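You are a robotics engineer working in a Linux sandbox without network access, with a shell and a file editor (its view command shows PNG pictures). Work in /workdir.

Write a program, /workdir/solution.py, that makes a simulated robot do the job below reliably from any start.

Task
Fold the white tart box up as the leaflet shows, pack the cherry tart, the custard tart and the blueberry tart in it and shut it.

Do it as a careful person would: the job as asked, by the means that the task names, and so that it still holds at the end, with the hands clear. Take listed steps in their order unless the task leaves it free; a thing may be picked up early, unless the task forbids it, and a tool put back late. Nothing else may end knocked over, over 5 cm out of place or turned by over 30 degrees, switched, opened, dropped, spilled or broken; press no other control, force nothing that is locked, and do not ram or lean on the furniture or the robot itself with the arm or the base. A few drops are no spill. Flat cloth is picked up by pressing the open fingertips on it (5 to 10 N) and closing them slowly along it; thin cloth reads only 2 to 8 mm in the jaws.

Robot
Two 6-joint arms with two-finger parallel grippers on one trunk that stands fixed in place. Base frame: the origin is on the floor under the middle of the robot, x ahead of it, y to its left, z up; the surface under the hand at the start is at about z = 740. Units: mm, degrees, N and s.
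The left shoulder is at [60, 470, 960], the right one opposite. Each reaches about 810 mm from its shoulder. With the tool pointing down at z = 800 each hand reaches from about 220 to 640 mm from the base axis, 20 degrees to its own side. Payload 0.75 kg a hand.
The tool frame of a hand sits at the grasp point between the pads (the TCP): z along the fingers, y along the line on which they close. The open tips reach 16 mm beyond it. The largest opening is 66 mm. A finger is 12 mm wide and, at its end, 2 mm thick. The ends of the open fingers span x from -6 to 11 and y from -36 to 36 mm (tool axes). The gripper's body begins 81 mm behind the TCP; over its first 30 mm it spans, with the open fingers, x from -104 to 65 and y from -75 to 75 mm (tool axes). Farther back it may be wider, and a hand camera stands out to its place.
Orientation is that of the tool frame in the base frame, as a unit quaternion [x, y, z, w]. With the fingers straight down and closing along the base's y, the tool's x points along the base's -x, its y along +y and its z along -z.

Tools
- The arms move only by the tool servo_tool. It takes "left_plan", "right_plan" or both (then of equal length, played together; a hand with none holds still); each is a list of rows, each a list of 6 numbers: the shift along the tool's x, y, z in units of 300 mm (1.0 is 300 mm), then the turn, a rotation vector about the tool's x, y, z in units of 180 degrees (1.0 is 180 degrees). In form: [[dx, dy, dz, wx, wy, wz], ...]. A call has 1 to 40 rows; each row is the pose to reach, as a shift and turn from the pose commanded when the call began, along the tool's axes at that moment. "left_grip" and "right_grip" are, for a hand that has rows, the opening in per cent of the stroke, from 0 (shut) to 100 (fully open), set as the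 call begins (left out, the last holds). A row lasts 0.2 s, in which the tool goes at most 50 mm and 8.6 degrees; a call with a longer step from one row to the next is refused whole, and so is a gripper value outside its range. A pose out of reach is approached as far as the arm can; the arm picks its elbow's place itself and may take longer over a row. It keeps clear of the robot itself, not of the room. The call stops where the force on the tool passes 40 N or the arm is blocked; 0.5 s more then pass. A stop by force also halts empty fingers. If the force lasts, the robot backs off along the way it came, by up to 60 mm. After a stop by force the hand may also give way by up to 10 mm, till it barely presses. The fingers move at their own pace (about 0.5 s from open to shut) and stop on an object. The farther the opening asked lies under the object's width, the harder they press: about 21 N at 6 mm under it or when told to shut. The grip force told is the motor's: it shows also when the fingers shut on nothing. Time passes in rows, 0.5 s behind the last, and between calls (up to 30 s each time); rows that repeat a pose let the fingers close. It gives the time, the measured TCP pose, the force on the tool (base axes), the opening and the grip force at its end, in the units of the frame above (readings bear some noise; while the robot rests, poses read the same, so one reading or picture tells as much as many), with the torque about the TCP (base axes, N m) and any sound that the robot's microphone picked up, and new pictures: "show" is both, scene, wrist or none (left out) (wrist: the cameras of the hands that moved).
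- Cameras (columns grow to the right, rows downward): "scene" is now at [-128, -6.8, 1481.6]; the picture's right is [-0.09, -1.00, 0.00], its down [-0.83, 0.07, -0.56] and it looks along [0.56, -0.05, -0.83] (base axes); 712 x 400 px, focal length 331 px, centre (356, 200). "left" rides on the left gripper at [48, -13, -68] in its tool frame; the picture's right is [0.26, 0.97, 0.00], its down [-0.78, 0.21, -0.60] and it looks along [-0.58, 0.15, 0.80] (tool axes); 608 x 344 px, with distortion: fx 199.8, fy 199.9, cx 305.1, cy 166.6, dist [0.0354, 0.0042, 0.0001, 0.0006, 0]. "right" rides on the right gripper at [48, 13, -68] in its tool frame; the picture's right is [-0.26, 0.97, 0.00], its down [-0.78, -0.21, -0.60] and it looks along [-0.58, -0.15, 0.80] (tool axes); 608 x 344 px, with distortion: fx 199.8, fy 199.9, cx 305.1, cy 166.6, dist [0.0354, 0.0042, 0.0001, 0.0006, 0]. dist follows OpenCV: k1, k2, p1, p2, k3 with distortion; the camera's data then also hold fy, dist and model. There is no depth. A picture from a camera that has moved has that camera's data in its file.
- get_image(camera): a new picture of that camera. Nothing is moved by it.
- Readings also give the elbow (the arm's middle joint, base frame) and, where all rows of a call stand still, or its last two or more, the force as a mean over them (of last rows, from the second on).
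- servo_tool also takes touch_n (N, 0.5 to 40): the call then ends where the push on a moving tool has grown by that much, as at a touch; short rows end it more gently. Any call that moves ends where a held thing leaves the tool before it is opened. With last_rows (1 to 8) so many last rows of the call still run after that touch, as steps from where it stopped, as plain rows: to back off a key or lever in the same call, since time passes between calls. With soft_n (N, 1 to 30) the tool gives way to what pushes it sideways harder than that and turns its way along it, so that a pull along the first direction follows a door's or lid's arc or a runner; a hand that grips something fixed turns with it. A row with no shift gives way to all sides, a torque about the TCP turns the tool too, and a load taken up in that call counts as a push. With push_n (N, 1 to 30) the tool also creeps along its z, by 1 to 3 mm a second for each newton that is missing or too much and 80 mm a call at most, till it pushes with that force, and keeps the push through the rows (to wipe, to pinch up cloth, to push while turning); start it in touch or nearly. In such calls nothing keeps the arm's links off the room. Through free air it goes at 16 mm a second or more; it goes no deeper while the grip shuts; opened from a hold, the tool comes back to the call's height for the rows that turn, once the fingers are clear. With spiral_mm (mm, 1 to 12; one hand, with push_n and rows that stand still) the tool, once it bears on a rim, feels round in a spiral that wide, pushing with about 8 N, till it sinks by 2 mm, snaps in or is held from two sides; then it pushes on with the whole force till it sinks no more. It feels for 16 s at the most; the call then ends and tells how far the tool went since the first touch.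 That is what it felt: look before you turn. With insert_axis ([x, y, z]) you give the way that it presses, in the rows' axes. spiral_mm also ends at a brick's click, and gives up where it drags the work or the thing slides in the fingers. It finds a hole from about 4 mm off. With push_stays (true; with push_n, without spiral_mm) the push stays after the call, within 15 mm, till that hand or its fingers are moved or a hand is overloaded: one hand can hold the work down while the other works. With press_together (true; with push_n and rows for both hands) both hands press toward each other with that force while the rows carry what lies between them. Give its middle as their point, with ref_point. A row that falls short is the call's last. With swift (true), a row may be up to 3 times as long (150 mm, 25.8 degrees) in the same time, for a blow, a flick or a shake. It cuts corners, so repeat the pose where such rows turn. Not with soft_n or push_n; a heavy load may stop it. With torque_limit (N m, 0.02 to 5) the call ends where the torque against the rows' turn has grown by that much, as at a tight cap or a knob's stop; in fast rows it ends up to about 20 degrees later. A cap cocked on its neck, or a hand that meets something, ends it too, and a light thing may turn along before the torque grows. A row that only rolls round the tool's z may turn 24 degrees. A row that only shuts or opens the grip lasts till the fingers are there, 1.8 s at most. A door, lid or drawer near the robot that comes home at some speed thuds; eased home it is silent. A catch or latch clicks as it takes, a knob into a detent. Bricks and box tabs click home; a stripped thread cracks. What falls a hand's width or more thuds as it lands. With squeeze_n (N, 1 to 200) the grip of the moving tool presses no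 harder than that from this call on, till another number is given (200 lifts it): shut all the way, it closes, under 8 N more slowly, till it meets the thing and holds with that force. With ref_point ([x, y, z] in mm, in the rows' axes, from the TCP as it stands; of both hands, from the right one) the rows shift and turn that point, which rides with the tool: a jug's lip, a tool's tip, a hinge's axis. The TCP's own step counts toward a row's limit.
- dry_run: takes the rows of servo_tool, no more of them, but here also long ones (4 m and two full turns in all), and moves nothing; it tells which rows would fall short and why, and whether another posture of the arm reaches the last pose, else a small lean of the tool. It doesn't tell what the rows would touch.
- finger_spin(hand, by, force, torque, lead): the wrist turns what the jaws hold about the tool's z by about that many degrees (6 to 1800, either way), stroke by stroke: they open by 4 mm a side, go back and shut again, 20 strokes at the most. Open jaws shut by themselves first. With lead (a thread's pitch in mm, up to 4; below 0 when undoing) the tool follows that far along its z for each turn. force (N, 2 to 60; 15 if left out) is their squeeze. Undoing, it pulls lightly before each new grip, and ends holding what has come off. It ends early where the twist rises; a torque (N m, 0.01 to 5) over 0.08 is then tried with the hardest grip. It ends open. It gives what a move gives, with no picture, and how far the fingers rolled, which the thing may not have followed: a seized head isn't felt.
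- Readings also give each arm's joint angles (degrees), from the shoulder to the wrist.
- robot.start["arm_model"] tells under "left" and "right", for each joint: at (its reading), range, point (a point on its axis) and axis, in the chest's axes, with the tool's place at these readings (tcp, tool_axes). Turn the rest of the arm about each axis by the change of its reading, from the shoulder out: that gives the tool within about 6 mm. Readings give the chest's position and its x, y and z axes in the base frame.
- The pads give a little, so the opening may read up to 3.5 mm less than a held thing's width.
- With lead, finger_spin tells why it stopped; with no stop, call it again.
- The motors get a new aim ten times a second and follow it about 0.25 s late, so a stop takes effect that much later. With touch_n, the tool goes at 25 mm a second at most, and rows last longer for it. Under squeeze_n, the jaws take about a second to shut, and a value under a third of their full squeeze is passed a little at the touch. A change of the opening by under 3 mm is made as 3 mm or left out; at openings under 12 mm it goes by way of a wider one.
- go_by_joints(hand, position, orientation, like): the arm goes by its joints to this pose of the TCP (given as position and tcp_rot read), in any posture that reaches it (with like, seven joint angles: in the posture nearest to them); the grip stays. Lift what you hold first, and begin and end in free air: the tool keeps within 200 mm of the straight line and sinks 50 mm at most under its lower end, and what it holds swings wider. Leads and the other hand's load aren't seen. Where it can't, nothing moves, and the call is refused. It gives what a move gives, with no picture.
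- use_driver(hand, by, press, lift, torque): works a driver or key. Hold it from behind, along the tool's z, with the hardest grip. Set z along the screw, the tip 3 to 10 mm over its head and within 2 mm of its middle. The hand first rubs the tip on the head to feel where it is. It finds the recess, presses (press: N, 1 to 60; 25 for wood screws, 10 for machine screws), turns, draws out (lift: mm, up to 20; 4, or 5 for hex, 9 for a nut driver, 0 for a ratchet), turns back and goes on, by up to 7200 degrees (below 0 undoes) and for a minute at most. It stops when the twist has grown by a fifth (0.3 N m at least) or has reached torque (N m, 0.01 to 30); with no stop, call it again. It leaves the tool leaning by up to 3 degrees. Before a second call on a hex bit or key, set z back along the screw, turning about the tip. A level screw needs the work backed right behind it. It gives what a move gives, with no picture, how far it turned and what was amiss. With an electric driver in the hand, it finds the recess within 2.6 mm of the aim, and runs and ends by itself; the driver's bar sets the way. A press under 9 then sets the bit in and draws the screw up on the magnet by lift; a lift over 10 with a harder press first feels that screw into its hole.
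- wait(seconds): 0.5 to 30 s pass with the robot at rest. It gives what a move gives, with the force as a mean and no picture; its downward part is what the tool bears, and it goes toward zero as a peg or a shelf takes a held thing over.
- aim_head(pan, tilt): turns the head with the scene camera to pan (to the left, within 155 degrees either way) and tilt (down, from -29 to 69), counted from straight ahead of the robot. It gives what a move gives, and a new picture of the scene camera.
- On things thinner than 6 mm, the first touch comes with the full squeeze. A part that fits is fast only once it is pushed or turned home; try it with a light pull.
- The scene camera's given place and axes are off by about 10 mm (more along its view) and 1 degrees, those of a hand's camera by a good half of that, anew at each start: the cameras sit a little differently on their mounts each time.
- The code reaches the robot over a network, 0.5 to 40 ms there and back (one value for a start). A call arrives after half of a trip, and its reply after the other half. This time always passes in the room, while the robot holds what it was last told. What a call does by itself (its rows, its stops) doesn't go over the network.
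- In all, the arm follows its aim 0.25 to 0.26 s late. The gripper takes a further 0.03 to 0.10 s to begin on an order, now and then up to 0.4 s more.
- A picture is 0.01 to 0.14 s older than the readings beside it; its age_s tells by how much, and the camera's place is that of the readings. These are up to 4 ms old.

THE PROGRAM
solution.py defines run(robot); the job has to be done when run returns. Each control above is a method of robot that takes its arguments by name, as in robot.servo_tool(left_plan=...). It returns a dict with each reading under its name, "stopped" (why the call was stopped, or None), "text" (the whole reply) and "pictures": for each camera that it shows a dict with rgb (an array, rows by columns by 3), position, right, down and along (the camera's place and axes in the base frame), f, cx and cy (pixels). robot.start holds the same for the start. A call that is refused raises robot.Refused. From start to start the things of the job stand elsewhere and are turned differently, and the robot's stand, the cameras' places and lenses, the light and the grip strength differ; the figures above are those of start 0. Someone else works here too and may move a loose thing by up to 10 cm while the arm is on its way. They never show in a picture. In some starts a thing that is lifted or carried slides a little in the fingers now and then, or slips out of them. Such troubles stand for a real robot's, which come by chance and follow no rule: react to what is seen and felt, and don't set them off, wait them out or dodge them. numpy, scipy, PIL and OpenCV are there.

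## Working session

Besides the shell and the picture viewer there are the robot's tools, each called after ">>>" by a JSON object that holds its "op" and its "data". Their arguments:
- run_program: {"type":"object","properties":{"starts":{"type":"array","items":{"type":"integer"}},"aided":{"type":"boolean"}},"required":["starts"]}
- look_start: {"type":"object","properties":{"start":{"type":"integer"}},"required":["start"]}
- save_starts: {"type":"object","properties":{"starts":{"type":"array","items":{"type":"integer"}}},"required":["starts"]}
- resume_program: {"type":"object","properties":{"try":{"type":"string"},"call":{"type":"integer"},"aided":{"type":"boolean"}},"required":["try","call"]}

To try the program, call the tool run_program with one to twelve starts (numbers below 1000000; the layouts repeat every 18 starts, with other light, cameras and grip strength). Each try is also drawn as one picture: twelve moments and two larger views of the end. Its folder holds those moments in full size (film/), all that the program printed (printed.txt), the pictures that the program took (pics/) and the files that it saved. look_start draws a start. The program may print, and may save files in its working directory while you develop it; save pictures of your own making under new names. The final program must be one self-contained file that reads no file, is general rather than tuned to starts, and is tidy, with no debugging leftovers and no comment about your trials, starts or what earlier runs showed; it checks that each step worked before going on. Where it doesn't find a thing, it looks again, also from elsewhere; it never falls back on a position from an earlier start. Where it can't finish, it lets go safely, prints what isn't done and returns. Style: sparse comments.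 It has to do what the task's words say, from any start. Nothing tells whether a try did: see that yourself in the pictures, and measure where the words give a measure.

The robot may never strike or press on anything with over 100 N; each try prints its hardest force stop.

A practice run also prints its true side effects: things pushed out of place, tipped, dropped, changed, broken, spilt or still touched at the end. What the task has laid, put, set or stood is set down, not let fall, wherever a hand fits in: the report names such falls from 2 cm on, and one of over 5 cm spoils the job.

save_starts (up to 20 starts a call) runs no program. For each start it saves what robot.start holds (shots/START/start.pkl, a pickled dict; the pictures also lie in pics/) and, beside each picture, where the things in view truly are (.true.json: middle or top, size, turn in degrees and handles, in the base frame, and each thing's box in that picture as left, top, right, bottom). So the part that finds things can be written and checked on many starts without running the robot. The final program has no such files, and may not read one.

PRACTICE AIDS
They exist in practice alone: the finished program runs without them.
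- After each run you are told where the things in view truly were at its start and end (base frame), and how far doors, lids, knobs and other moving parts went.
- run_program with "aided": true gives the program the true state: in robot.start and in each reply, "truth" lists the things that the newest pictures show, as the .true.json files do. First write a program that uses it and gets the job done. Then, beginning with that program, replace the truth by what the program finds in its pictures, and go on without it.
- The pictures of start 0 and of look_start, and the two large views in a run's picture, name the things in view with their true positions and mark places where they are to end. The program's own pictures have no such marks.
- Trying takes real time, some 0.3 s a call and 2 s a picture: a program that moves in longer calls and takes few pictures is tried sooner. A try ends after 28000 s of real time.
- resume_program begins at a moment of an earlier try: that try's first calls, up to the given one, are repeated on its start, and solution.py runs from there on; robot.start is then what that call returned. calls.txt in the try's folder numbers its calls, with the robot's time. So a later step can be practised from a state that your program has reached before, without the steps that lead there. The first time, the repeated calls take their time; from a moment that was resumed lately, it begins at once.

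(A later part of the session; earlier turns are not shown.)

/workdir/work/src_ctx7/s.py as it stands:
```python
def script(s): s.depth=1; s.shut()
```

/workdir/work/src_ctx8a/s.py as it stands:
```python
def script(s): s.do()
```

```bash
cd /workdir; sed -n 1,380p src/e_job.py
```

```text
# ---------------------------------------------------------------- moving the tarts and the box

PAD = TIP - [0, 0, 8]
SPOTS = [[-38, -26, 0], [32, -26, 0], [0, 28, 0]] + [[x, y, 0] for x in (-44, 0, 40) for y in (-38, 0, 38)]
BENCH, FRONT_BENCH = (435, -15, -82), (395, -30, -80)
PLACES = [(x, y, yaw) for x in range(395, 456, 20) for y in (-45, -30, -15, 0, 20, 40, 60, 80)
          for yaw in (-88, -82, -76, -70)]
RUN_UP = np.array([[200, -25, 0], [345, -25, 0], [345, 25, 0], [200, 25, 0]])  # where the right hand comes in low


def stretch(P):
    return np.min([norm(P - shoulder(hand)[:2], axis=-1) for hand in SIGN], 0)


class Carrier(Looker):
    def see_to(self, what, done, action, guesses=(), tries=5):
        """Repeat an action until a look shows that it has worked."""
        for attempt in range(tries):
            if done():
                return
            try:
                action(attempt)
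            except Failed as trouble:
                print('%s: %s' % (what, trouble))
                self.clear_hands()
            self.look(*guesses)
        if not done():
            raise Failed('could not ' + what)

    def grasps(self, hand, kind, centre, height, axis=UP):
        """Poses with the pads across a tart's rim, at each slant and spin of the hand, and the room that each has."""
        if abs(axis[2]) > .9:
            turns = [bearing(shoulder(hand)[:2] - centre) + np.array(sorted(range(-90, 91, 15), key=abs))]
        else:
            turns = [[bearing(axis)], [bearing(-axis)]]
        return [best([flat_pose(*centre + 5 * axis[:2], turn) @ place(ry(slant) @ DOWN @ rz(spin), height * UP, PAD)
                      for turn in some], lambda T: self.ease(hand, [shift(0, 0, 68) @ T, T], OPEN - 3, [kind]))
                for some in turns for slant in (8, 16, 24, 33, 42) for spin in (180, 0)]

    def pad_height(self, centre, tilt):
        inside = abs(tf(inv(self.box.base), [*centre, TABLE])[:2]).max() < 80
        return np.interp(tilt, [11, 34, 66, 97, 180], [13, 21, 22, 26, 9]) + CARD * inside

    def ways(self, kind, start, axis=UP):
        """A function that gives, for a goal, the hand and its two poses to take a tart there, and their room.
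        A tart that has fallen over is set down so that it tips back."""
        picks = {hand: self.grasps(hand, kind, start, self.pad_height(start, tilt_of(axis)), axis) for hand in SIGN}
        limit = np.interp(tilt_of(axis), [0, 66, 180], [11, 34, 97])

        def way(goal):
            found, level = [(None, -999)], self.pad_height(goal, 0)
            for hand in [hand for hand in picks if max(room for _, room in picks[hand]) > -27]:
                for (pick, first), (put, second) in product(picks[hand], self.grasps(hand, kind, goal, level)):
                    tilt = tilt_of(put[:3, :3] @ pick[:3, :3].T @ axis)
                    awkward = tilt_of(-pick[:3, 2]) + tilt_of(-put[:3, 2]) + 4 * max(0, tilt + 11 - limit)
                    if tilt < limit:
                        put = shift(0, 0, self.pad_height(goal, tilt) - level) @ put
                        found.append(((hand, pick, put), min(0, first, second) - awkward / 12))
            return max(found, key=lambda way: way[1])
        return way

    def move_tart(self, kind, choose):
        """Carry a tart by the way that `choose` picks, once a look from close above bears its place out."""
        for _ in range(4):
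            start, axis = self.tarts[kind], self.axes[kind]
            hand, pick, put = need(choose(self.ways(kind, start, axis)))
            self.retreat(OTHER[hand])
            self.hover(hand, pick, 75, grip=OPEN, squeeze_n=200)
            self.unsure.add(kind)
            self.note_tarts(self.view(hand), [kind], Grid(start, 140, 2))
            if kind in self.unsure:
                break
            if norm(self.tarts[kind] - start) < 12 and self.axes[kind] @ axis > .95:
                return self.carry(kind, hand, shift(*self.tarts[kind] - start, 0) @ pick, put)
        raise Failed('the %s tart is not where it seemed to be' % kind)

    def carry(self, kind, hand, pick, put):
        """Take a tart softly by its sides and set it down."""
        arm, base = self.arm[hand], self.box.base
        held = lambda: 35 < arm.width < 57
        self.go(hand, shift(0, 0, 26 + 20 * (self.axes[kind][2] < .9)) @ pick)
        self.settle(hand)
        self.go(hand, pick, step=8)
        self.unsure.add(kind)
        self.go(hand, pick, grip=30, squeeze_n=3, hold=8)
        if not held():
            self.set_down(hand, pick, 0)
            raise Failed('the fingers have missed the %s tart' % kind)
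        del self.tarts[kind]
        passing = np.linspace(tf(pick, PAD), tf(put, PAD), 40)
        height = 70 if norm(self.things(())[:, None, :2] - passing[:, :2], axis=2).min() < 45 else 30
        try:
            self.hover(hand, put, height, carrying=True)
            if height > 30:
                self.box.base = self.follow(base, [self.view('scene')], ())[1].base
            if apart(base, self.box.base, (0, 0, 0))[0] > 8:
                self.hover(hand, pick, height, carrying=True)
                put = pick
            if not held():
                raise Failed('the %s tart has slipped out of the fingers' % kind)
            self.set_down(hand, put)
        except Failed as trouble:
            if held() and 'left the tool' not in str(trouble):
                self.hover(hand, pick, height, carrying=True)
                self.set_down(hand, pick)
            raise
        finally:
            self.tarts[kind] = tf(arm.goal, PAD)[:2]

    def set_down(self, hand, T, above=24):
        if above:
            self.go(hand, shift(0, 0, above) @ T, carrying=True)
            self.settle(hand)
            self.go(hand, T, step=8, carrying=True)
        self.go(hand, T, grip=OPEN - 3, squeeze_n=200, hold=2)
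        self.rise(hand, 90)

    def clearance(self, boxes):
        """How far each cell of the table is from the ground that some boxes and the work on them take up."""
        grid = self.room.grid
        return grid.distance(grid.paint(sum([box.corners() + [tf(box.base, RUN_UP)] * int(box.angle['near front ear'] > 78 > box.angle['front'])
                                             for box in boxes], [])))

    def free_spots(self, kind, clearance):
        """Places on the table for a tart, the nearest first."""
        grid, start = self.room.grid, self.tarts[kind]
        free = ((clearance > 48) & (self.room.edge > 38) & (self.room.obstacle > 65) & (stretch(grid.points) < 655)
                & (grid.points[..., 0] > 285) & (grid.points[..., 1] < 330))
        for other in set(self.tarts) - {kind}:
            free &= norm(grid.points - self.tarts[other], axis=2) > 63
        spots = grid.points[free]
        while len(spots):
            spot = spots[(norm(spots - start, axis=1) + 2 * np.maximum(stretch(spots) - 600, 0)).argmin()]
            spots = spots[norm(spots - spot, axis=1) > 25]
            yield spot

    def packed(self, kind):
        """Whether a tart stands in the box, by itself and where the wings and the flap come down clear of it."""
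        x, y, _ = tf(inv(self.box.base), [*self.tarts[kind], TABLE])
        apart_ = all(norm(self.tarts[kind] - centre) > 45 for other, centre in self.tarts.items() if other != kind)
        return kind not in self.unsure and self.axes[kind][2] > .9 and -62 < x < 49 and abs(y) < 50 and apart_

    def set_aside(self, kind, *clearances):
        def choose(way):
            spots = [spot for clearance in clearances for spot in islice(self.free_spots(kind, clearance), 12)]
            return way(need(best(spots, lambda spot: way(spot)[1] + 8)))

        self.move_tart(kind, choose)

    def clear_way(self, route):
        """Set aside the tarts that lie in the way of the box, or that its walls would put out of reach."""
        boxes = [Box(base, self.box.angle) for base in route]
        now = self.clearance(boxes)
        sides_up = {'far side': 90, 'far front ear': -36, 'far back ear': -36, 'near side': 90}
        later = [Box(flat_pose(*BENCH), sides_up), Box(flat_pose(*FRONT_BENCH), {**sides_up, 'near front ear': 90})]
        early = self.box.angle['far side'] > 70 > self.box.angle['near side']
        remote = [kind for kind, centre in self.tarts.items() if early and stretch(centre) > 662]
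        for _ in range(9):
            blocking = [kind for kind, centre in self.tarts.items()
                        if (self.room.grid.read(now, centre) < 38 or self.axes[kind][2] < .9) and not self.packed(kind)]
            if not blocking + remote:
                return
            kind = min(blocking, key=lambda kind: self.tarts[kind][1]) if blocking else remote[0]
            remote = [other for other in remote if other != kind]
            self.clear_hands()
            try:
                self.set_aside(kind, self.clearance(boxes + later), now)
            except Failed as trouble:
                print('set the %s tart aside: %s' % (kind, trouble))
            self.find_tarts()
        raise Failed('the tarts are in the way')

    def pack(self, kind):
        """Put a tart in the box, or nearer to it if no hand gets it there in one go."""
        def choose(way):
            others = [centre for other, centre in self.tarts.items() if other != kind]
            goal = best(tf(self.box.base, SPOTS)[:, :2], lambda spot: norm(others - spot, axis=1).min() - 58)[0]
            found = way(goal)
            if found[1] < -20:
                spots = sorted(self.free_spots(kind, self.clearance([self.box])), key=lambda spot: norm(spot - goal))
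                relay, room = best(spots[:25], lambda spot: min(way(spot)[1] + 12, self.ways(kind, spot)(goal)[1] + 18))
                return way(relay) if room > found[1] + 18 else found
            return found

        if self.axes[kind][2] < .9:
            self.set_aside(kind, self.clearance([self.box]))
        else:
            self.move_tart(kind, choose)

    def pack_tarts(self):
        for _ in range(14):
            self.find_tarts()
            left = [kind for kind in TARTS if not self.packed(kind)]
            if not left:
                return
            try:
                self.pack(left[0])
            except Failed as trouble:
                print('pack the %s tart: %s' % (left[0], trouble))
            self.clear_hands()
            self.look()
        raise Failed('could not pack the %s tart' % left[0])

    def drag(self, route):
        """Press on the flat box with the open fingertips and draw it along."""
        hand, arm = 'left', self.arm['left']
        spots = [place(rz(spin) @ DOWN, [x, 0, CARD]) for x in (-60, 0, 50) for spin in (0, 180, 90, 270)]
        spot = need(best(spots, lambda T: self.ease(hand, [base @ T for base in route[::4]], 50)))
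        T = self.approach(hand, spot, grip=50)
        self.go(hand, shift(0, 0, 6) @ T)
        self.settle(hand)
        self.go(hand, T, press=8, rows=3)
        self.go(hand, route[-1] @ spot, step=10, turn=3)
        self.insist(hand)
        arm.goal = arm.pose
        self.go(hand, shift(0, 0, 4) @ arm.goal, press=0)
        self.rise(hand, 90)

    def slide(self, route):
        """Take the box by its far side and slide it along."""
        hand = 'left'
        side = Box(np.eye(4), self.box.angle).frames()['far side']
        grasps = [place(ry(lean) @ DOWN @ rz(spin), tf(side, [x, 108.5, CARD / 2]))
                  for lean in (0, -10, 10, -20, -30) for x in (-30, -55, 0, 30) for spin in (0, 180)]
        grasp = need(best(grasps, lambda T: min(self.ease(hand, [base @ T for base in route[::4]], 40, CREASES),
                                                self.ease(hand, [route[0] @ T], 40, ['far side']))))
        T = self.approach(hand, grasp, 90, grip=40)
        self.go(hand, T)
        self.settle(hand, 1.5)
        self.go(hand, T, grip=0, squeeze_n=16, hold=4, free=False)
        try:
            self.go(hand, *[shift(0, 0, 1.5) @ base @ grasp for base in route[1:]], step=15, turn=4)
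            self.settle(hand, 2)
        finally:
            self.box.base = min(route, key=lambda base: sum(apart(base @ grasp, self.arm[hand].pose)))
        self.go(hand, route[-1] @ grasp, grip=30, hold=2, free=False)
        self.rise(hand, 90)

    def route(self, goal):
        """Poses of the box on its way to a goal, near the robot and clear of the leaflet."""
        start = self.box.base
        turn = wrap(yaw_of(goal) - yaw_of(start))
        routes = [[flat_pose(*(start + (goal - start) * t)[:2, 3] - [dip * sin(180 * t), 0], yaw_of(start) + turn * t ** power)
                   for t in np.linspace(0, 1, 17)] for dip in abs(turn) * np.array([1.4, .7, 0]) for power in (.6, 1, 2, 4)]
        return best(routes, lambda route: min(min(self.gap_at(base), self.room.support(base[:2, 3]) - 55,
                                                  base[0, 3] - min(335, start[0, 3])) for base in route[2:]))[0]

    def gap_at(self, base):
        return self.room.gap(Box(base, self.box.angle).rims()) - 18

    def room_at(self, base, rooms):
        """The least of the rooms that a step would have with the box elsewhere, and no tart or other hand about."""
        box, least = self.box, self.room.support(base[:2, 3]) - 50
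        self.box, self.alone = Box(base, box.angle), True
        for room in rooms():
            least = min(least, room)
            if least < -40:
                break
        self.box, self.alone = box, False
        return least

    def bring(self, rooms, bench=BENCH):
        """Get the box to where a step has room, and the tarts out of its way."""
        for _ in range(4):
            start, flat = self.box.base, self.box.angle['far side'] < 70
            here = self.room_at(start, rooms)
            if here > -8:
                break
            self.find_tarts()
            if flat:
                shifts = [(x, y) for x in range(-120, 121, 20) for y in range(-160, 161, 20)]
                places = [shift(*d, 0) @ start for d in sorted(shifts, key=norm)]
            else:
                places = [flat_pose(*p) for p in sorted(PLACES, key=lambda p: norm(np.subtract(p, bench) * [1, 1, 3]))]
            goal, there = best([base for base in places if self.gap_at(base) > 0], lambda base: self.room_at(base, rooms) - 4)
            if there < here + 2:
                break
            route = self.route(goal)
            self.clear_way(route)
            self.drag(route) if flat else self.slide(route)
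            self.look()
        self.clear_way([self.box.base])


# ---------------------------------------------------------------- folding

def fingertip(side, width=OPEN):
    return TIP + [0, side * width / 2, 0]


class Stance:
    """Poses of a hand that rolls about its inner fingertip, which stands just behind a crease."""

    def __init__(self, box, name, along, flip, lean, inset):
        self.box, self.name, self.flip = box, name, flip
        self.foot = np.array([along, -inset, 0.])
        self.R = ry(lean) @ DOWN @ rz(90 - 90 * flip)
        self.floor = CARD

    def frame(self):
        return self.box.crease(self.name) @ shift(0, 0, -CARD / 2)

    def at(self, width):
        return fingertip(-self.flip, width)

    def pose(self, roll, width, height=CARD):
        return self.frame() @ place(rx(roll) @ self.R, self.foot + [0, 0, height + self.floor - CARD], self.at(width))

    def settle_on(self, T, width):
        """Take the place where the fingertip has come to stand; gives the hand's roll there."""
        p = tf(inv(self.frame()) @ T, self.at(width))
        self.foot[:2], self.floor = p[:2], p[2]
        return deg(np.arcsin(self.flip * T[2, 1]))


STANDS = {'far side': (-45, -65, -15, 15, 45, 65), 'near side': (45, 65, 25, 0, -25, -50), 'far wing': (0, 30),
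          'near wing': (0, -30), 'flap': (0, 30, -30), 'top': (0, -25, 25, -50, 50)}
FRONT = ('front', 'top', 'inner')
FRONT_STATES = [LOCKED] + [{'front': a, 'top': 1.1 * a, 'inner': b} for a in range(0, 61, 6) for b in (18, 36, 54)]


class Folder(Carrier):
    def stance(self, hand, name, inset, rolls):
        """How the hand best stands astride a crease, one fingertip `inset` behind it, and the room that it has."""
        def room(stance):
            outer = tf(stance.pose(0, OPEN), fingertip(stance.flip))
            poses = [stance.pose(0, OPEN, 90)] + [stance.pose(roll, width) for roll, width in rolls]
            return min(2 * (self.room.support(outer) - 16), self.ease(hand, poses, OPEN, (name, 'inner')))

        return best([Stance(self.box, name, along, flip, lean, inset)
                     for lean in (0, 6, -6, 12, -12) for along in STANDS[name] for flip in (1, -1)], room)

    def lifting_stance(self, hand, name):
        reach, angle = (57.7, 40) if name == 'top' else (length_of(name), 53)
        return self.stance(hand, name, min(11, 62 - reach), [(-4, OPEN), (angle / 2, 60), (angle, 60)]), reach, angle

    def stand(self, hand, stance, roll, width, force):
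        self.approach(hand, inv(self.box.base) @ stance.pose(roll, width), 90, grip=width)
        self.go(hand, stance.pose(roll, width, 30), stance.pose(roll, width, 8), step=10)
        self.settle(hand)
        self.go(hand, stance.pose(roll, width, 3.5), press=force, rows=4, at=stance.at(width * .6))

    def roll_to(self, hand, stance, roll, width, brace=0, press=20, **options):
        """Roll about the pressed inner fingertip; brace takes part of the jaws' pull off that fingertip."""
        self.go(hand, stance.pose(roll, width), press=press, at=stance.at(width),
                push=-brace * stance.frame()[:2, 1], turn=4, rows=2, **options)

    def drop_edge(self, hand, stance):
        arm = self.arm[hand]
        roll = stance.settle_on(arm.pose, arm.width)
        widths = np.linspace(arm.width, OPEN, 2 + int((OPEN - arm.width) / 9))[1:]
        self.roll_to(hand, stance, roll, arm.width, press=12)
        for roll, width in [(roll, w) for w in widths] + [(3, OPEN)]:
            self.roll_to(hand, stance, roll, width, press=10, grip=width)
        self.go(hand, stance.pose(3, OPEN, 10), press=0, rows=2)
        self.go(hand, stance.pose(0, OPEN, 80))

    def lift_edge(self, hand, name, squeeze):
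        """Raise a panel off the table: one fingertip pins the card behind the crease, the other presses on the
        panel's edge from outside and lifts it as the hand rolls."""
        arm, (found, reach, angle) = self.arm[hand], self.lifting_stance(hand, name)
        stance = need(found)
        width = reach - stance.foot[1] + 4
        self.stand(hand, stance, -4, width, 14)
        level = stance.settle_on(arm.pose, arm.width)
        heights = lambda: tf(arm.pose, [fingertip(stance.flip, arm.width), stance.at(arm.width)])[:, 2]
        ground, inner = heights()
        # Shift the load to the inner fingertip until the outer one barely touches the table.
        for level in level + np.arange(1, 8) * .45:
            self.roll_to(hand, stance, level, width)
            before, (outer, inner) = inner, heights()
            ground = min(ground, outer)
            if outer > ground + .3 and inner > before - .25:
                break
        stance.settle_on(arm.pose, arm.width)
        self.roll_to(hand, stance, level, width - 4, 2, grip=reach - 10, squeeze_n=squeeze, hold=2)
        for roll in (level + .8, angle * .35, angle * .7, angle):
            if arm.width > reach - 6:
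```

```bash
cd /workdir; sed -n 380,740p src/e_job.py
```

```text
            if arm.width > reach - 6:
                self.roll_to(hand, stance, roll, arm.width - (roll > 5) * 2, 4)
        self.wait(3)
        self.drop_edge(hand, stance)

    def fold_over(self, hand, name, angle, seconds):
        """Fold a raised panel: one fingertip pins the card behind the crease, the other closes on the panel and
        stands it up, and the hand rolls over with it."""
        arm, reach = self.arm[hand], length_of(name)
        last, edge = min(angle - 93, 48), reach * cos(self.box.angle[name])
        inset = min(max(12 * (angle < 130), (reach * sin(angle - 90 - last) + CARD) / cos(last)), OPEN - 6 - edge)
        stance = need(self.stance(hand, name, inset, [(0, OPEN), (last / 2, 30), (last, 12)]))
        self.stand(hand, stance, -1, OPEN, 16)
        stance.settle_on(arm.pose, arm.width)
        roll, stuck = -1.5, False
        for _ in range(14):
            if arm.width < inset * cos(roll) + 17:
                break
            if stuck and roll >= last:
                return self.drop_edge(hand, stance)
            roll, aim = min(roll + 17 * stuck, last), arm.width - 7
            self.roll_to(hand, stance, roll, aim + 3 * stuck, 2, grip=aim, squeeze_n=12)
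            stuck = arm.width > aim + 3.5 and arm.grip_force > 7
        self.roll_to(hand, stance, last, arm.width)
        if arm.width > 24:
            self.roll_to(hand, stance, last, arm.width / 2 + 4, grip=arm.width / 2 + 4)
        if angle < 130:
            self.roll_to(hand, stance, last, inset * cos(last), grip=inset * cos(last), hold=3)
        else:
            self.roll_to(hand, stance, last, 3 + inset / 5, grip=0, squeeze_n=200 if 'side' in name else 14, hold=3)
        if seconds:
            self.wait(seconds)
        self.roll_to(hand, stance, last, arm.width, press=9)
        for roll, width in ((last, arm.width + 9), (last / 2, inset + 14), (0, inset + 22)):
            self.roll_to(hand, stance, roll, width, press=9, grip=width)
        self.go(hand, stance.pose(0, width, 10), press=0, rows=2)
        self.go(hand, stance.pose(0, width + 16, 24), stance.pose(0, width + 16, 80), grip=width + 16)
        self.box.angle.update({ear: -36. for ear in CREASES if PANELS[ear][0] == name})

    def crease(self, name, angle, seconds, enough):
        """Fold a flat panel so far that it stays up."""
        def action(attempt):
            self.bring(lambda: [self.lifting_stance('left', name)[0][1]])
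            if self.box.angle[name] < 20:
                self.lift_edge('left', name, 11 + min(attempt, 3) if self.box.angle[name] < 4 else 7.5)
            else:
                self.fold_over('left', name, angle, seconds)

        guesses = [span(name, 0, 108)] + [span(ear, -52, 0) for ear in CREASES if PANELS[ear][0] == name]
        self.see_to('fold the ' + name, lambda: self.box.angle[name] > enough, action, guesses, 9)

    def raise_inner(self):
        """Make the inner wall stand off the table, so that a finger gets under it."""
        def action(attempt):
            self.bring(lambda: [self.lifting_stance('right', 'top')[0][1]])
            self.lift_edge('right', 'top', 11 + min(attempt, 3) if raised() < 4 else 7.5)

        raised = lambda: sum(self.box.angle[name] for name in FRONT)
        self.clear_hands()
        self.see_to('raise the inner wall', lambda: raised() > 14, action, [span('inner', 0, 40)], 7)
        self.clear_hands()

    def holding(self, hand, x, slant, z=CARD):
        return place(ry(SIGN[hand] * slant) @ DOWN @ rz(180 * (hand == 'left')), [x, 0, z + 2])

    def hold_rooms(self, hand, x, slant, z=CARD):
        T = self.box.base @ self.holding(hand, x, slant, z)
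        yield 2 * (self.room.support(tf(T, TIP)) - 18)
        yield self.ease(hand, [shift(0, 0, 60) @ T, T], 0, CREASES)

    def hold(self, hand, x, slant, z=CARD, width=0):
        """Pin the box to the table with the fingertips, the hand leaning away along it."""
        if not self.arm[hand].press:
            self.retreat(OTHER[hand])
            T = self.approach(hand, self.holding(hand, x, slant, z), grip=width)
            self.go(hand, shift(0, 0, 5) @ T)
            self.settle(hand, 1.5)
            self.go(hand, T, press=15, rows=4)

    def ear_held(self, name, grasp, angle):
        box, side = self.box, PANELS[name][0]
        upright = box.crease(side) @ pose(rx(90)) @ inv(PANELS[side][1]) @ PANELS[name][1]
        return blend(box.crease(name), upright, min(1, abs(angle - box.angle[name]) / 30)) @ pose(rx(angle)) @ grasp

    def ear_grasp(self, hand, name):
        up = np.sign(self.box.crease(name)[2, 0])
        grasps = [place(rz(-up * slant) @ ry(-90 * up) @ rz(spin), [up * 11, 40 - slant / 8, 0])
                  for slant in (10, 20, 0, 30, -10, -20) for spin in (90, -90)]

        def room(grasp):
            poses = [self.ear_held(name, grasp, a) for a in np.linspace(self.box.angle[name], 150, 7)]
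            return self.ease(hand, [shift(0, 0, 55) @ poses[0]] + poses, 20, (name, PANELS[name][0]))

        return best(grasps, room)

    def twist_ear(self, hand, name):
        """Take an ear by its faces and twist it round its upright crease."""
        grasp = need(self.ear_grasp(hand, name))
        held = lambda *angles: [self.ear_held(name, grasp, a) for a in angles]
        self.approach(hand, inv(self.box.base) @ held(self.box.angle[name])[0], 90, grip=36)
        now = self.box.angle[name]
        self.go(hand, *held(now), step=15)
        self.settle(hand, 1.5)
        self.go(hand, *held(now), grip=0, squeeze_n=18, hold=4, free=False)
        self.go(hand, *held(*np.linspace(now, 150, 20)[1:]), free=False)
        self.wait(4)
        self.go(hand, *held(*np.linspace(150, 88, 8)[1:]), free=False)
        self.go(hand, *held(88), grip=24, hold=2, free=False)
        self.rise(hand, 90)

    def fold_ears(self, end):
        hand, holder, bench = ('right', (-50, 30), FRONT_BENCH) if end == 'front' else ('left', (86, 30, 55), BENCH)
        ears = ['far %s ear' % end, 'near %s ear' % end]

        def rooms():
            yield from self.hold_rooms(OTHER[hand], *holder)
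            yield from (self.ear_grasp(hand, ear)[1] + 6 for ear in ears if self.box.angle[ear] < 78)

        def action(ear):
            self.bring(rooms, bench)
            self.hold(OTHER[hand], *holder, width=50 * (end == 'back'))
            self.twist_ear(hand, ear)

        for ear in ears:
            self.see_to('fold the ' + ear, lambda: self.box.angle[ear] > 78, lambda _: action(ear), [span(ear, -52, 108)])
        self.clear_hands()

    def at_front(self, turn, finger, x, z, slant, width=0):
        """The right hand with its jaws along the box; finger 1 is the one ahead, -1 the one behind."""
        return self.box.base @ place(ry(slant) @ DOWN @ rz(turn), [x, 0, z], fingertip(-finger * np.sign(turn), width))

    def curling_turn(self):
        return best((90, -90), lambda turn: self.ease('right', [
            self.at_front(turn, 1, 215, 4, 45), self.at_front(turn, -1, 91, 41, 0, 40),
            self.at_front(turn, -1, 91, 2, 0, 30)], 30, CREASES))

    def curl_front(self):
        """Curl the front wall up and the inner wall over and down, and press its tabs home."""
        hand, turn = 'right', need(self.curling_turn())
        lead, trail = partial(self.at_front, turn, 1), partial(self.at_front, turn, -1)
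        if self.box.angle['front'] < 15:
            self.go(hand, self.approach(hand, inv(self.box.base) @ lead(216, 3.5, 45), grip=0), step=15)
            self.settle(hand)
            self.go(hand, lead(191, 3.5, 45), step=6, free=False)
            self.go(hand, lead(187, 17, 45), lead(182, 30, 45), lead(171, 47, 45), step=6, free=False)
        else:
            self.go(hand, self.approach(hand, inv(self.box.base) @ lead(185, 47, 45), 130, grip=0), step=15)
        self.go(hand, lead(150, 65, 45), lead(120, 75, 45), lead(108, 75, 45), step=6, free=False)
        self.go(hand, lead(108, 75, 45, 28), grip=28, rows=2, free=False)
        for x, z in ((86, 72), (76, 70), (70, 64), (67, 56), (78, 56), (78, 50)):
            self.go(hand, lead(x, z, 45, 28), step=5, free=False)
        self.go(hand, trail(95, 33, 22, 38), grip=38, turn=4, free=False)
        for x, z, width in ((94, 25, 42), (93, 15, 35), (92, 8, 30), (92, 2, 30), (92, 3, 23), (92, 3, 16), (92, 4, 10)):
            self.go(hand, trail(x, z, 0, width), grip=width, turn=4, rows=3, free=False)
        self.go(hand, trail(91, 5, 0, 9), grip=0, rows=3, hold=3, free=False)
        for force in (8, 14, 20, 26):
            if self.clicks < 2:
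                self.go(hand, trail(91, 2, 0, 9), press=force, rows=3, hold=2)
        self.go(hand, trail(91, 5, 0, 9), press=0, rows=3, free=False)
        self.go(hand, trail(95, 6, 0, 20), grip=20, rows=3, free=False)
        self.go(hand, trail(95, 90, 0, 20), free=False)
        self.box.angle.update(LOCKED)

    def lock_front(self):
        def rooms():
            yield self.room.support(tf(self.box.base, [92, 0, 0])) - 33
            yield from self.hold_rooms('left', -50, 30)
            yield self.curling_turn()[1]

        def action(_):
            if self.box.angle['front'] < 15 and self.box.angle['inner'] < 12:
                self.raise_inner()
            self.bring(rooms)
            self.hold('left', -50, 30)
            self.curl_front()

        def press(attempt):
            self.hold('right', 86, 20, 55, 66 - 36 * attempt)
            self.go('right', self.arm['right'].goal, press=22 + 4 * attempt, rows=4, hold=3)
            self.clear_hands()

        self.see_to('lock the front wall', lambda: self.box.angle['inner'] > 85, action, [FRONT_STATES])
        self.box.angle.update(LOCKED)
        self.clear_hands()
        try:
            self.see_to('press the tabs home', lambda: self.clicks > 1, press, tries=2)
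        except Failed as trouble:
            print(trouble)


# ---------------------------------------------------------------- the lid

SHUT = {'back': 88., 'lid': 93., 'flap': 86.}
TUCKED_OR_NOT = ([Hidden(lid=lid, flap=92) for lid in (81, 85, 89)]
                 + [{'lid': lid, 'flap': flap} for lid in (77, 81, 85, 89) for flap in (52, 40, 25, 10)])
LID_STATES = [[Hidden(SHUT)] + [{'back': back, 'lid': lid, 'flap': flap} for back in range(34, 89, 6)
                                for lid in range(0, 91, 6) for flap in (56, 10)],
              [Hidden({'near wing': 91})] + span('near wing', 0, 24),
              [Hidden({'far wing': 91})] + span('far wing', 0, 24)]


class Job(Folder):
    def wing_held(self, side, lean, slip, angle):
        """The left hand on a wing while the lid is swung up about the back wall's crease."""
        hinge = self.box.crease('back')
        turn = lambda a: hinge @ pose(rx(a)) @ inv(hinge) @ self.box.base
        wing = Box(np.eye(4), {**self.box.angle, 'back': 0}).frames()['far wing' if side > 0 else 'near wing']
        p = tf(turn(angle), tf(wing, [-204, 104 * side, CARD / 2]))
        return place(turn(angle - slip * angle / 55)[:3, :3] @ ry(-lean) @ DOWN @ rz(180), p)

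    def wing_grasp(self):
        return best([(side, lean, slip) for lean, slip in ((35, 0), (35, 12), (25, 20)) for side in (1, -1)],
                    lambda way: self.ease('left', [self.wing_held(*way, a) for a in (0, 18, 36, 55)], 30, CREASES))

    def lift_lid(self):
        hand, way = 'left', need(self.wing_grasp())
        held = lambda *angles: [self.wing_held(*way, a) for a in angles]
        now = self.box.angle['back']
        self.go(hand, self.approach(hand, inv(self.box.base) @ held(now)[0], grip=30), step=15)
        self.settle(hand, 1.5)
        self.go(hand, *held(now), grip=0, squeeze_n=14, hold=3)
        self.go(hand, *held(*np.linspace(now, 55, 13)[1:]), free=False)
        self.wait(3)
        self.go(hand, *held(*np.linspace(55, 27, 6)[1:]), free=False)
        self.go(hand, *held(27), grip=26, hold=2, free=False)
        self.go(hand, self.arm[hand].goal @ shift(0, 0, -50))
        self.rise(hand, 150)

    def behind(self, x, z, tilt, width=OPEN):
        """The left hand from behind the box, its jaws one above the other and the upper fingertip at x, z."""
        return self.box.base @ place(ry(-tilt) @ DOWN @ rz(-90), [x, 0, z], fingertip(-1, width))

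    def under_lid(self, radius, angle, tilt, width=OPEN):
        """The same with the fingertip under the lid, which is in line with the back wall."""
        x, z = -89 - radius * cos(angle) - 3 * sin(angle), 1.5 + radius * sin(angle) - 3 * cos(angle)
        return self.behind(x, z, tilt, width)

    def raise_back(self):
        hand, under, now = 'left', self.under_lid, self.box.angle['back']
        self.go(hand, self.approach(hand, inv(self.box.base) @ under(255, now - 5, 60, 0), 150 + 2 * now, grip=0))
        self.settle(hand, 2)
        self.go(hand, under(203, now - 5, 60, 0), under(203, max(now, 30), 60, 0), under(203, 45, 65, 0), step=12)
        self.go(hand, under(195, 60, 70), grip=OPEN, step=12)
        self.go(hand, under(100, 66, 70), step=12)
        self.go(hand, under(92, 80, 70), under(92, 95, 70), step=6)
        self.wait(4)
        self.go(hand, *[under(100, a, 72) for a in (80, 65, 55)], under(135, 42, 75), step=10)
        self.go(hand, under(150, 36, 75), self.behind(-300, 110, 75), step=12)
        self.box.angle['back'] = 42.

    def lid_rooms(self):
        yield from self.hold_rooms('right', 80, 45, 60)
        yield self.ease('left', [self.under_lid(255, 13, 60, 0), self.under_lid(195, 60, 70), self.behind(-300, 110, 75),
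                                 self.under_lid(92, 95, 70)], OPEN, CREASES)
        yield self.wing_grasp()[1] if self.box.angle['back'] < 14 else self.tucking_turn()[1]

    def open_lid(self):
        def action(_):
            self.bring(self.lid_rooms)
            self.hold('right', 30, 15)
            self.lift_lid() if self.box.angle['back'] < 14 else self.raise_back()

        self.clear_hands()
        self.see_to('raise the back wall', lambda: self.box.angle['back'] > 35, action, [span('back', 0, 56)], 6)
        self.clear_hands()

    def at_flap(self, turn, elevation, fold):
        """The right hand astride the flap's crease, one fingertip on the lid and one on the flap, and its opening."""
        lid = lambda u, v: (-89 + u * cos(elevation) - v * sin(elevation), 54.5 + u * sin(elevation) + v * cos(elevation))
        x, z = lid(168.4 + 32 * cos(fold) + 1.5 * sin(fold), 1.5 * cos(fold) - 32 * sin(fold))
        back, up = np.subtract(lid(143, 1.5), (x, z)) * [-1, 1]
        width = np.hypot(back, up)
        return self.at_front(turn, -1, x, z, max(25, deg(np.arctan2(up, back))), width), width

    def tucking_turn(self):
        return best((90, -90), lambda turn: self.ease('right', [self.at_flap(turn, *state)[0] for state in
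                                                                ((42, 60), (20, 112), (12, 108))], 50, CREASES))

    def tip_lid(self):
        """The left hand tips the lid over and stays behind the box, while the right one pins it."""
        under = partial(self.under_lid, width=54)
        self.hold('right', 83, 45, 57, 40)
        self.go('left', self.approach('left', inv(self.box.base) @ self.behind(-300, 110, 75), 200, grip=54))
        self.go('left', under(150, 36, 75), under(135, 42, 75), under(100, 55, 72), under(92, 70, 70),
                under(92, 90, 70), step=8)
        self.go('left', *[self.behind(-92 + 54 * cos(t), 44 + 54 * sin(t), t, 54) for t in (70, 60, 50, 40)], step=3)
        self.box.angle.update({'back': 90., 'lid': 56., 'near back ear': 90., 'far back ear': 90.})
        T = self.arm['right'].goal
        self.go('right', shift(0, 0, 4) @ T, press=0, rows=2)
        self.go('right', T @ shift(0, 0, -30), shift(0, 0, -25) @ T @ shift(0, 0, -90))
        self.rise('right', 190)
        self.look(span('lid', 40, 76), span('flap', 0, 80))

    def tuck_flap(self, turn):
        """The right hand bends the flap in and brings the lid down until the flap is behind the inner wall."""
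        hand, fold = 'right', min(self.box.angle['flap'], 62)
        self.swing(hand, self.at_flap(turn, 42, fold)[0], grip=62)
        self.settle(hand, 1.5)
        for state in ((30, 62), (25, 80), (22, 97), (21, 118), (17, 118), (12, 112)):
            T, width = self.at_flap(turn, *state)
            self.go(hand, T, grip=width, step=5, turn=4, rows=3, free=False)
        # Were the jaws opened first, the lid would rise and let the flap out.
        self.go(hand, self.at_front(turn, 1, 51, 82, 35, width), self.at_front(turn, 1, 51, 75, 20, width), free=False)
        self.go(hand, self.at_front(turn, 1, 51, 73, 20, 56), grip=56, rows=4, free=False)
        self.box.angle.update(back=88., lid=85., flap=92.)

    def tucked(self):
        return self.box.angle['back'] + self.box.angle['lid'] > 160 and self.box.angle['flap'] > 75

    def close_lid(self, attempt):
        if not self.tucked():
            self.bring(self.lid_rooms)
        turn = need(self.tucking_turn())
        on_lid = lambda z: self.at_front(turn, 1, 51, z, 20, 56)
        if self.tucked():
            self.approach('right', inv(self.box.base) @ on_lid(73), grip=56)
        else:
            self.tip_lid()
            self.tuck_flap(turn)
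            self.look(TUCKED_OR_NOT)
        if self.tucked() or attempt > 1:
            self.go('right', on_lid(60), step=4, free=False)
            self.go('right', on_lid(55), press=8, at=fingertip(-np.sign(turn), 56), rows=4)
            self.wait(10)
            self.box.angle.update(SHUT)
            if not self.parked('left'):
                self.go('left', self.arm['left'].goal @ shift(0, 0, -60), step=10)
            self.go('right', on_lid(62), press=0, rows=3)
        self.rise('right', 110 if self.tucked() else 200)
        self.clear_hands()
        self.wait(5)

    def is_shut(self):
        angle = self.box.angle
        return self.tucked() and angle['back'] + angle['lid'] > 175 and min(angle['near wing'], angle['far wing']) > 70

    def do(self):
        self.get_bearings()
        self.crease('far side', 154, 5, 84)
        self.bring(lambda: (self.lifting_stance(*work)[0][1] for work in (('right', 'top'), ('left', 'near side'))))
        self.survey(6)
        self.crease('near side', 154, 5, 84)
        self.raise_inner()
        self.fold_ears('front')
        self.lock_front()
        self.fold_ears('back')
        for wing in ('far wing', 'near wing'):
            self.crease(wing, 154, 5, 88)
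        self.crease('flap', 120, 0, 50)
        self.open_lid()
        self.pack_tarts()
        self.see_to('shut the lid', self.is_shut, self.close_lid, LID_STATES, 4)
        if self.clicks < 2:
            raise Failed('the box is packed and shut, but its tabs were not heard to click home')
```

```bash
cd /workdir; ls runs | tail -20; ls runs/066_start21 runs/062_start34; cat runs/066_start21/printed.txt | cut -c1-200 | tail -40
```

```text
059_start16
059_start3
059_start8
060_start2
060_start7
060_start8
061_start8
062_start19
062_start21
062_start27
062_start31
062_start33
062_start34
063_start27
064_start21
065_start27
066_start21
067_start27
068_start27
069_start27
runs/062_start34:
calls.txt
film
film.png
log.pkl
marks.pkl
pics
printed.txt
solution.py

runs/066_start21:
calls.txt
film
film.png
log.pkl
marks.pkl
pics
printed.txt
solution.py
state 062_start21 375
# 3 (398 -30 -82) err [-0.8  0.4  0. ] sh0.86
# 12 (399 -30 -82) err [-0.5 -2.2 -0. ] sh0.84
    18 191,3 d(-1 1 -0.1) fro=-0 top=0 inn=22 l F[-5. -3. 21.] m[1. 0. 1.] w0/24 r F[ 1. -2. -0.] m[2. 2. 1.] w0/24
    20 187,17 d(-1 1 -0.1) fro=4 top=2 inn=25 l F[-4. -3. 20.] m[1. 0. 1.] w0/23 r F[ 0. -0. -1.] m[2. 1. 0.] w0/24
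    22 180,32 d(-1 1 -0.3) fro=9 top=5 inn=30 l F[-4. -3. 20.] m[2. 0. 1.] w0/23 r F[ 1. -0. -1.] m[ 2.  1. -1.] w0/24
    24 167,48 d(-1 1 -0.1) fro=15 top=9 inn=37 l F[-4. -2. 20.] m[2. 1. 1.] w0/23 r F[ 1.  0. -2.] m[ 3.  1. -1.] w0/23
    26 148,62 d(-1 1 0.1) fro=25 top=10 inn=40 l F[-6. -3. 20.] m[2. 1. 1.] w0/23 r F[ 2. -1.  0.] m[ 7.  3. -1.] w0/23
    28 175,40 d(-1 1 0.1) fro=15 top=4 inn=29 l F[-4. -2. 19.] m[2. 1. 1.] w0/24 r F[ 1. -1. -1.] m[ 3.  0. -0.] w0/24
    30 185,15 d(-1 1 0.1) fro=7 top=1 inn=24 l F[-4. -2. 19.] m[2. 1. 1.] w0/23 r F[ 1.  1. -0.] m[3. 3. 2.] w0/24
    32 165,4 d(-1 1 0.1) fro=13 top=4 inn=29 l F[-4. -2. 20.] m[2. 1. 1.] w0/23 r F[ 1.  1. -0.] m[3. 3. 0.] w0/24
    34 152,3 d(-1 1 0.0) fro=17 top=5 inn=31 l F[-4. -3. 20.] m[2. 1. 1.] w0/23 r F[ 1. -2. -1.] m[ 3.  1. -1.] w0/24
    36 142,3 d(-1 1 0.0) fro=20 top=7 inn=34 l F[-4. -3. 20.] m[2. 1. 1.] w0/23 r F[ 1.  1. -1.] m[ 5.  2. -1.] w0/24
    38 140,14 d(-1 1 0.0) fro=26 top=6 inn=33 l F[-3. -1. 18.] m[2. 1. 1.] w0/23 r F[ 1. -1. -2.] m[ 3.  1. -2.] w0/24
    40 133,28 d(-1 1 0.0) fro=36 top=5 inn=28 l F[-4. -3. 19.] m[2. 1. 1.] w0/23 r F[ 1.  1. -3.] m[ 3.  1. -3.] w0/24
    42 122,40 d(-1 2 0.0) fro=51 top=3 inn=23 l F[-3. -2. 20.] m[2. 1. 1.] w0/24 r F[ 2.  0. -3.] m[ 4.  1. -4.] w0/22
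    44 110,48 d(-1 2 0.0) fro=64 top=3 inn=23 ffe=88 l F[-3. -2. 19.] m[2. 1. 1.] w0/23 r F[ 1.  2. -3.] m[ 5.  1. -4.] w0/23
    46 100,51 d(-1 2 0.0) fro=73 top=1 inn=23 ffe=89 l F[-4. -2. 19.] m[2. 1. 1.] w0/23 r F[ 3. -1.  0.] m[ 7.  2. -4.] w0/23
    48 open d(-1 2 0.0) fro=83 top=1 inn=23 nfe=89 ffe=89 l F[-4. -1. 20.] m[2. 1. 1.] w0/23 r F[ 2. -0. -0.] m[ 5.  2. -0.] w12/0
    50 open d(-1 2 0.0) fro=90 top=3 inn=24 nfe=90 ffe=90 l F[-4. -1. 19.] m[2. 1. 1.] w0/23 r F[ 1. -0. -0.] m[5. 4. 0.] w28/0
    52 76,70 d(-1 2 0.1) fro=90 top=9 inn=33 nfe=90 ffe=90 l F[-3. -2. 19.] m[2. 1. 1.] w0/23 r F[ 4. -1.  3.] m[6. 4. 1.] w28/0
    54 70,64 d(-1 2 0.1) fro=91 top=20 inn=43 nfe=93 ffe=93 l F[-4. -1. 18.] m[2. 1. 1.] w0/23 r F[ 6. -4.  6.] m[7. 4. 3.] w28/1
    56 67,56 d(-1 2 0.1) fro=91 top=43 inn=42 nfe=93 ffe=94 l F[-4. -2. 20.] m[2. 1. 1.] w0/24 r F[ 4. -1.  5.] m[5. 5. 6.] w28/2
    58 78,56 d(-1 2 0.1) fro=88 top=35 inn=36 nfe=89 ffe=90 l F[-3. -2. 20.] m[2. 1. 1.] w0/23 r F[ 1. -3.  6.] m[-1.  5. 10.] w28/2
    60 78,50 d(-1 2 0.1) fro=89 top=50 inn=43 nfe=90 ffe=90 l F[-3. -2. 18.] m[2. 1. 1.] w0/23 r F[-1.  1.  7.] m[-4.  5.  9.] w29/3
    62 t d(-1 2 0.1) fro=90 top=64 inn=41 nfe=94 ffe=91 l F[-4. -2. 21.] m[2. 1. 1.] w0/23 r F[1. 0. 4.] m[2. 7. 5.] w38/0
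    64 94,25,42 d(-1 2 0.1) fro=90 top=88 inn=42 ns=89 nfe=92 ffe=90 l F[-2. -2. 19.] m[2. 1. 1.] w0/23 r F[-0.  0.  2.] m[-2.  2.  4.] w42/0
    66 93,15,35 d(-1 2 0.1) fro=90 top=97 inn=48 ns=90 nfe=91 ffe=90 l F[-3. -1. 20.] m[2. 1. 1.] w0/24 r F[-2.  2.  2.] m[-1.  3.  5.] w34/1
    68 92,8,30 d(-1 2 0.1) fro=90 top=98 inn=58 ns=90 nfe=90 ffe=90 l F[-4. -1. 21.] m[2. 1. 1.] w0/24 r F[-1.  1.  2.] m[0. 4. 5.] w28/2
    70 92,2,30 d(-1 2 -0.1) fro=90 top=98 inn=60 ns=90 nfe=90 ffe=90 l F[-4. -2. 21.] m[2. 1. 1.] w0/24 r F[ 2. -1.  1.] m[-0.  5.  6.] w29/2
    72 92,3,23 d(-1 2 -0.1) fro=89 top=93 inn=68 ns=90 nfe=90 ffe=90 l F[-3. -2. 20.] m[2. 1. 1.] w0/23 r F[-1.  2.  1.] m[-2.  5.  5.] w25/11
    74 92,3,16 d(-1 2 -0.1) fro=89 top=77 inn=93 ns=89 nfe=90 ffe=90 l F[-2. -1. 18.] m[2. 1. 1.] w0/23 r F[-0.  1.  4.] m[-2.  5.  5.] w18/11
    76 92,4,10 d(-1 2 -0.1) fro=90 top=70 inn=109 nfe=90 ffe=90 l F[-3. -2. 20.] m[2. 1. 1.] w0/23 r F[-1.  2.  0.] m[-1.  5.  4.] w10/5
    78 shut d(-0 2 -0.3) fro=90 top=73 inn=108 ns=88 nfe=90 ffe=90 l F[-1. -1. 17.] m[3. 1. 1.] w0/23 r F[-2.  3. -0.] m[1. 4. 3.] w8/23
    80 p8 d(-0 2 -0.3) fro=90 top=73 inn=107 ns=88 nfe=90 ffe=90 l F[ 0. -0. 16.] m[3. 1. 1.] w0/23 r F[ 4. -4. 16.] m[0. 4. 6.] w8/23
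    82 p14 d(-0 2 -0.3) fro=90 top=74 inn=106 ns=88 nfe=90 ffe=90 l F[-0. -0. 17.] m[3. 1. 1.] w0/24 r F[ 1. -1. 22.] m[1. 4. 5.] w8/24
  NOTE 83 heard: click, click
    84 p20 d(-0 2 -0.3) fro=90 top=80 inn=100 ns=89 nfe=90 ffe=90 l F[ 0.  0. 16.] m[3. 1. 1.] w0/23 r F[-0.  2. 29.] m[1. 4. 5.] w8/24
calls 84 real 121
```

```bash
cd /workdir; cat runs/062_start34/printed.txt | cut -c1-170 | tail -70; cat work/fake.py
```

```text
  tarts off 363 {'cu': array([ 4., -2.]), 'bl': array([6., 0.]), 'ch': array([ 5., -1.])}
set the custard tart aside: a hand finds no room for its work
  tarts off 364 {'cu': array([ 4., -2.]), 'bl': array([6., 0.]), 'ch': array([ 5., -1.])}
raise the inner wall: the tarts are in the way
# 365 (442 46 -71) inn=-0 err [ 3.4 -0.1 -0.1] sh0.90
  tarts off 366 {'cu': array([ 4., -2.]), 'bl': array([4., 0.]), 'ch': array([ 5., -1.])}
set the custard tart aside: a hand finds no room for its work
  tarts off 367 {'cu': array([ 4., -2.]), 'bl': array([6., 0.]), 'ch': array([ 5., -1.])}
set the custard tart aside: a hand finds no room for its work
  tarts off 368 {'cu': array([ 4., -2.]), 'bl': array([6., 0.]), 'ch': array([ 5., -1.])}
set the custard tart aside: a hand finds no room for its work
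  tarts off 369 {'cu': array([ 4., -2.]), 'bl': array([6., 0.]), 'ch': array([ 5., -1.])}
set the custard tart aside: a hand finds no room for its work
  tarts off 370 {'cu': array([ 4., -2.]), 'bl': array([6., 0.]), 'ch': array([ 5., -1.])}
set the custard tart aside: a hand finds no room for its work
  tarts off 371 {'cu': array([ 4., -2.]), 'bl': array([6., 0.]), 'ch': array([ 5., -1.])}
set the custard tart aside: a hand finds no room for its work
  tarts off 372 {'cu': array([ 4., -2.]), 'bl': array([6., 0.]), 'ch': array([ 5., -1.])}
set the custard tart aside: a hand finds no room for its work
  tarts off 373 {'cu': array([ 4., -2.]), 'bl': array([6., 0.]), 'ch': array([ 5., -1.])}
set the custard tart aside: a hand finds no room for its work
  tarts off 374 {'cu': array([ 4., -2.]), 'bl': array([4., 0.]), 'ch': array([ 5., -1.])}
set the custard tart aside: a hand finds no room for its work
  tarts off 375 {'cu': array([ 4., -2.]), 'bl': array([4., 0.]), 'ch': array([ 5., -1.])}
raise the inner wall: the tarts are in the way
# 376 (442 46 -71) inn=-0 err [ 3.4 -0.1 -0.1] sh0.89
  tarts off 377 {'cu': array([ 4., -2.]), 'bl': array([6., 0.]), 'ch': array([ 5., -1.])}
set the custard tart aside: a hand finds no room for its work
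  tarts off 378 {'cu': array([ 4., -2.]), 'bl': array([6., 0.]), 'ch': array([ 5., -1.])}
set the custard tart aside: a hand finds no room for its work
  tarts off 379 {'cu': array([ 4., -2.]), 'bl': array([6., 0.]), 'ch': array([ 5., -1.])}
set the custard tart aside: a hand finds no room for its work
  tarts off 380 {'cu': array([ 4., -2.]), 'bl': array([6., 0.]), 'ch': array([ 5., -1.])}
set the custard tart aside: a hand finds no room for its work
  tarts off 381 {'cu': array([ 4., -2.]), 'bl': array([6., 0.]), 'ch': array([ 5., -1.])}
set the custard tart aside: a hand finds no room for its work
  tarts off 382 {'cu': array([ 4., -2.]), 'bl': array([6., 0.]), 'ch': array([ 5., -1.])}
set the custard tart aside: a hand finds no room for its work
  tarts off 383 {'cu': array([ 4., -2.]), 'bl': array([6., 0.]), 'ch': array([ 5., -1.])}
set the custard tart aside: a hand finds no room for its work
  tarts off 384 {'cu': array([ 4., -2.]), 'bl': array([4., 0.]), 'ch': array([ 5., -1.])}
set the custard tart aside: a hand finds no room for its work
  tarts off 385 {'cu': array([ 4., -2.]), 'bl': array([6., 0.]), 'ch': array([ 5., -1.])}
set the custard tart aside: a hand finds no room for its work
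  tarts off 386 {'cu': array([ 4., -2.]), 'bl': array([6., 0.]), 'ch': array([ 5., -1.])}
raise the inner wall: the tarts are in the way
# 387 (442 46 -71) inn=-0 err [ 3.4 -0.1 -0.1] sh0.90
  tarts off 388 {'cu': array([ 4., -2.]), 'bl': array([6., 0.]), 'ch': array([ 5., -1.])}
set the custard tart aside: a hand finds no room for its work
  tarts off 389 {'cu': array([ 4., -2.]), 'bl': array([6., 0.]), 'ch': array([ 5., -1.])}
set the custard tart aside: a hand finds no room for its work
  tarts off 390 {'cu': array([ 4., -2.]), 'bl': array([6., 0.]), 'ch': array([ 5., -1.])}
set the custard tart aside: a hand finds no room for its work
  tarts off 391 {'cu': array([ 4., -2.]), 'bl': array([6., 0.]), 'ch': array([ 5., -1.])}
set the custard tart aside: a hand finds no room for its work
  tarts off 392 {'cu': array([ 4., -2.]), 'bl': array([4., 0.]), 'ch': array([ 5., -1.])}
set the custard tart aside: a hand finds no room for its work
  tarts off 393 {'cu': array([ 4., -2.]), 'bl': array([6., 0.]), 'ch': array([ 5., -1.])}
set the custard tart aside: a hand finds no room for its work
  tarts off 394 {'cu': array([ 4., -2.]), 'bl': array([6., 0.]), 'ch': array([ 5., -1.])}
set the custard tart aside: a hand finds no room for its work
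  tarts off 395 {'cu': array([ 4., -2.]), 'bl': array([6., 0.]), 'ch': array([ 5., -1.])}
set the custard tart aside: a hand finds no room for its work
  tarts off 396 {'cu': array([ 4., -2.]), 'bl': array([6., 0.]), 'ch': array([ 5., -1.])}
set the custard tart aside: a hand finds no room for its work
  tarts off 397 {'cu': array([ 4., -2.]), 'bl': array([6., 0.]), 'ch': array([ 5., -1.])}
raise the inner wall: the tarts are in the way
# 398 (442 46 -71) inn=-0 err [ 3.4 -0.1 -0.1] sh0.90
FAILED could not raise the inner wall
calls 398 real 757
import sys,types
exec(open('work/hd.py').read())
for f in ('d_plan','e_job'): exec(compile(open('/workdir/src/%s.py'%f).read(),'/workdir/src/%s.py'%f,'exec'))
class Q(Job):
    def __init__(s,k):
        st,b,T=shot(k); s.arm={h:Arm(h) for h in SIGN}; s.box=b; s.clicks=0; s.alone=False; s.room=Room(); s.out=[]; s.worst={}; s.what='start'
        for h,a in s.arm.items(): a.goal=PARK[h]; a.width=66; a.grip_force=0; a.q=ik(h,a.goal)
        p=st['pictures']['scene']; v=View(p,told_pose(p),(15,1.5)); fit(Box(b.base),[v],np.r_[[.001]*3,b.slack()],(12,8,4,3,2)); s.room.add_table(v,b); s.room.add_leaflet(v,b); s.axes={}; s.unsure=set(TARTS)
        s.true={n:np.array(T[n+' tart']['centre'][:2]) for n in TARTS}; s.tarts={}
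    def wait(s,t): pass
    def anchor(s,h): pass
    def get_bearings(s): s.find_tarts()
    def survey(s,n): s.clear_hands()
    def view(s,n): pass
    def look(s,*a): pass
    def follow(s,b,*a): return 1,s.box
    def peek(s,*a): pass
    def note_tarts(s,v,kinds,*a):
        for k in kinds: s.tarts[k]=s.true[k].copy(); s.axes[k]=UP; s.unsure=s.unsure-{k}
    def settle(s,*a): pass
    def insist(s,*a,**k): pass
    def carry(s,kind,hand,pick,put):
        s.out.append('%s:%s(%.0f,%.0f)%d/%d'%(kind[:2],hand[0],*tf(put,PAD)[:2],*[round(deg(np.arccos(-T[2,2]))) for T in (pick,put)])); super().carry(kind,hand,pick,put); s.true[kind]=s.tarts[kind].copy()
    def moved(s,r,t): s.box.base=r[-1]; s.out.append('%s[%.0f %.0f %.0f g%.0f]'%(t,*r[-1][:2,3],yaw_of(r[-1]),min(s.gap_at(b) for b in r)+18))
    def slide(s,r): super().slide(r); s.moved(r,'')
    def drag(s,r): super().drag(r); s.moved(r,'drag')
    def see_to(s,what,*a,**k): s.what=what; s.out.append(''.join(w[0] for w in what.split()[2:]).upper()); super().see_to(what,*a,**k)
    def lift_edge(s,h,n,q): super().lift_edge(h,n,q); s.box.angle.update({'inner':18} if n=='top' else {n:28})
    def fold_over(s,h,n,a,t): super().fold_over(h,n,a,t); s.box.angle[n]=93 if a>130 else 60
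    def twist_ear(s,h,n): super().twist_ear(h,n); s.box.angle[n]=87
    def lift_lid(s): super().lift_lid(); s.box.angle['back']=18
    def curl_front(s): super().curl_front(); s.clicks=2
    def pack_tarts(s): s.what='pack'; super().pack_tarts()
    def go(s,h,*path,grip=None,press=None,squeeze_n=None,**k):
        a=s.arm[h]
        if grip is not None: a.width=45 if squeeze_n==3 else grip
        if press is not None: a.press=press
        for T in divide(a.goal,path,30,10):
            q=ik(h,T)
            if q is None: raise RuntimeError('reach '+s.what)
            P=tf(T,block_points(hand_blocks(h,a.width)))
            for t,m in (('j',min((q-Q_MIN).min(),(Q_MAX-q).min(),q[4]-8,q[2]-20)-3),('deck',block_gap(DECK,P)-12),('leaf',s.room.gap(P)-10)):
                if m<s.worst.get((s.what,t),0): s.worst[s.what,t]=m
        a.goal=T; a.q=q
def ev(k):
    t=time.time(); s=Q(k)
    try: s.do()
    except (Failed,RuntimeError) as e: s.out.append('FAILED %s'%e)
    return '%d t%.0f '%(k,time.time()-t)+' '.join(s.out)+'\n      '+str({'%s %s'%k:round(v) for k,v in s.worst.items()})
if __name__=='__main__':
    import multiprocessing as mp
    for r in mp.Pool(2).imap(ev,[int(a) for a in sys.argv[1:]] or range(18)): print(r,flush=True)
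```

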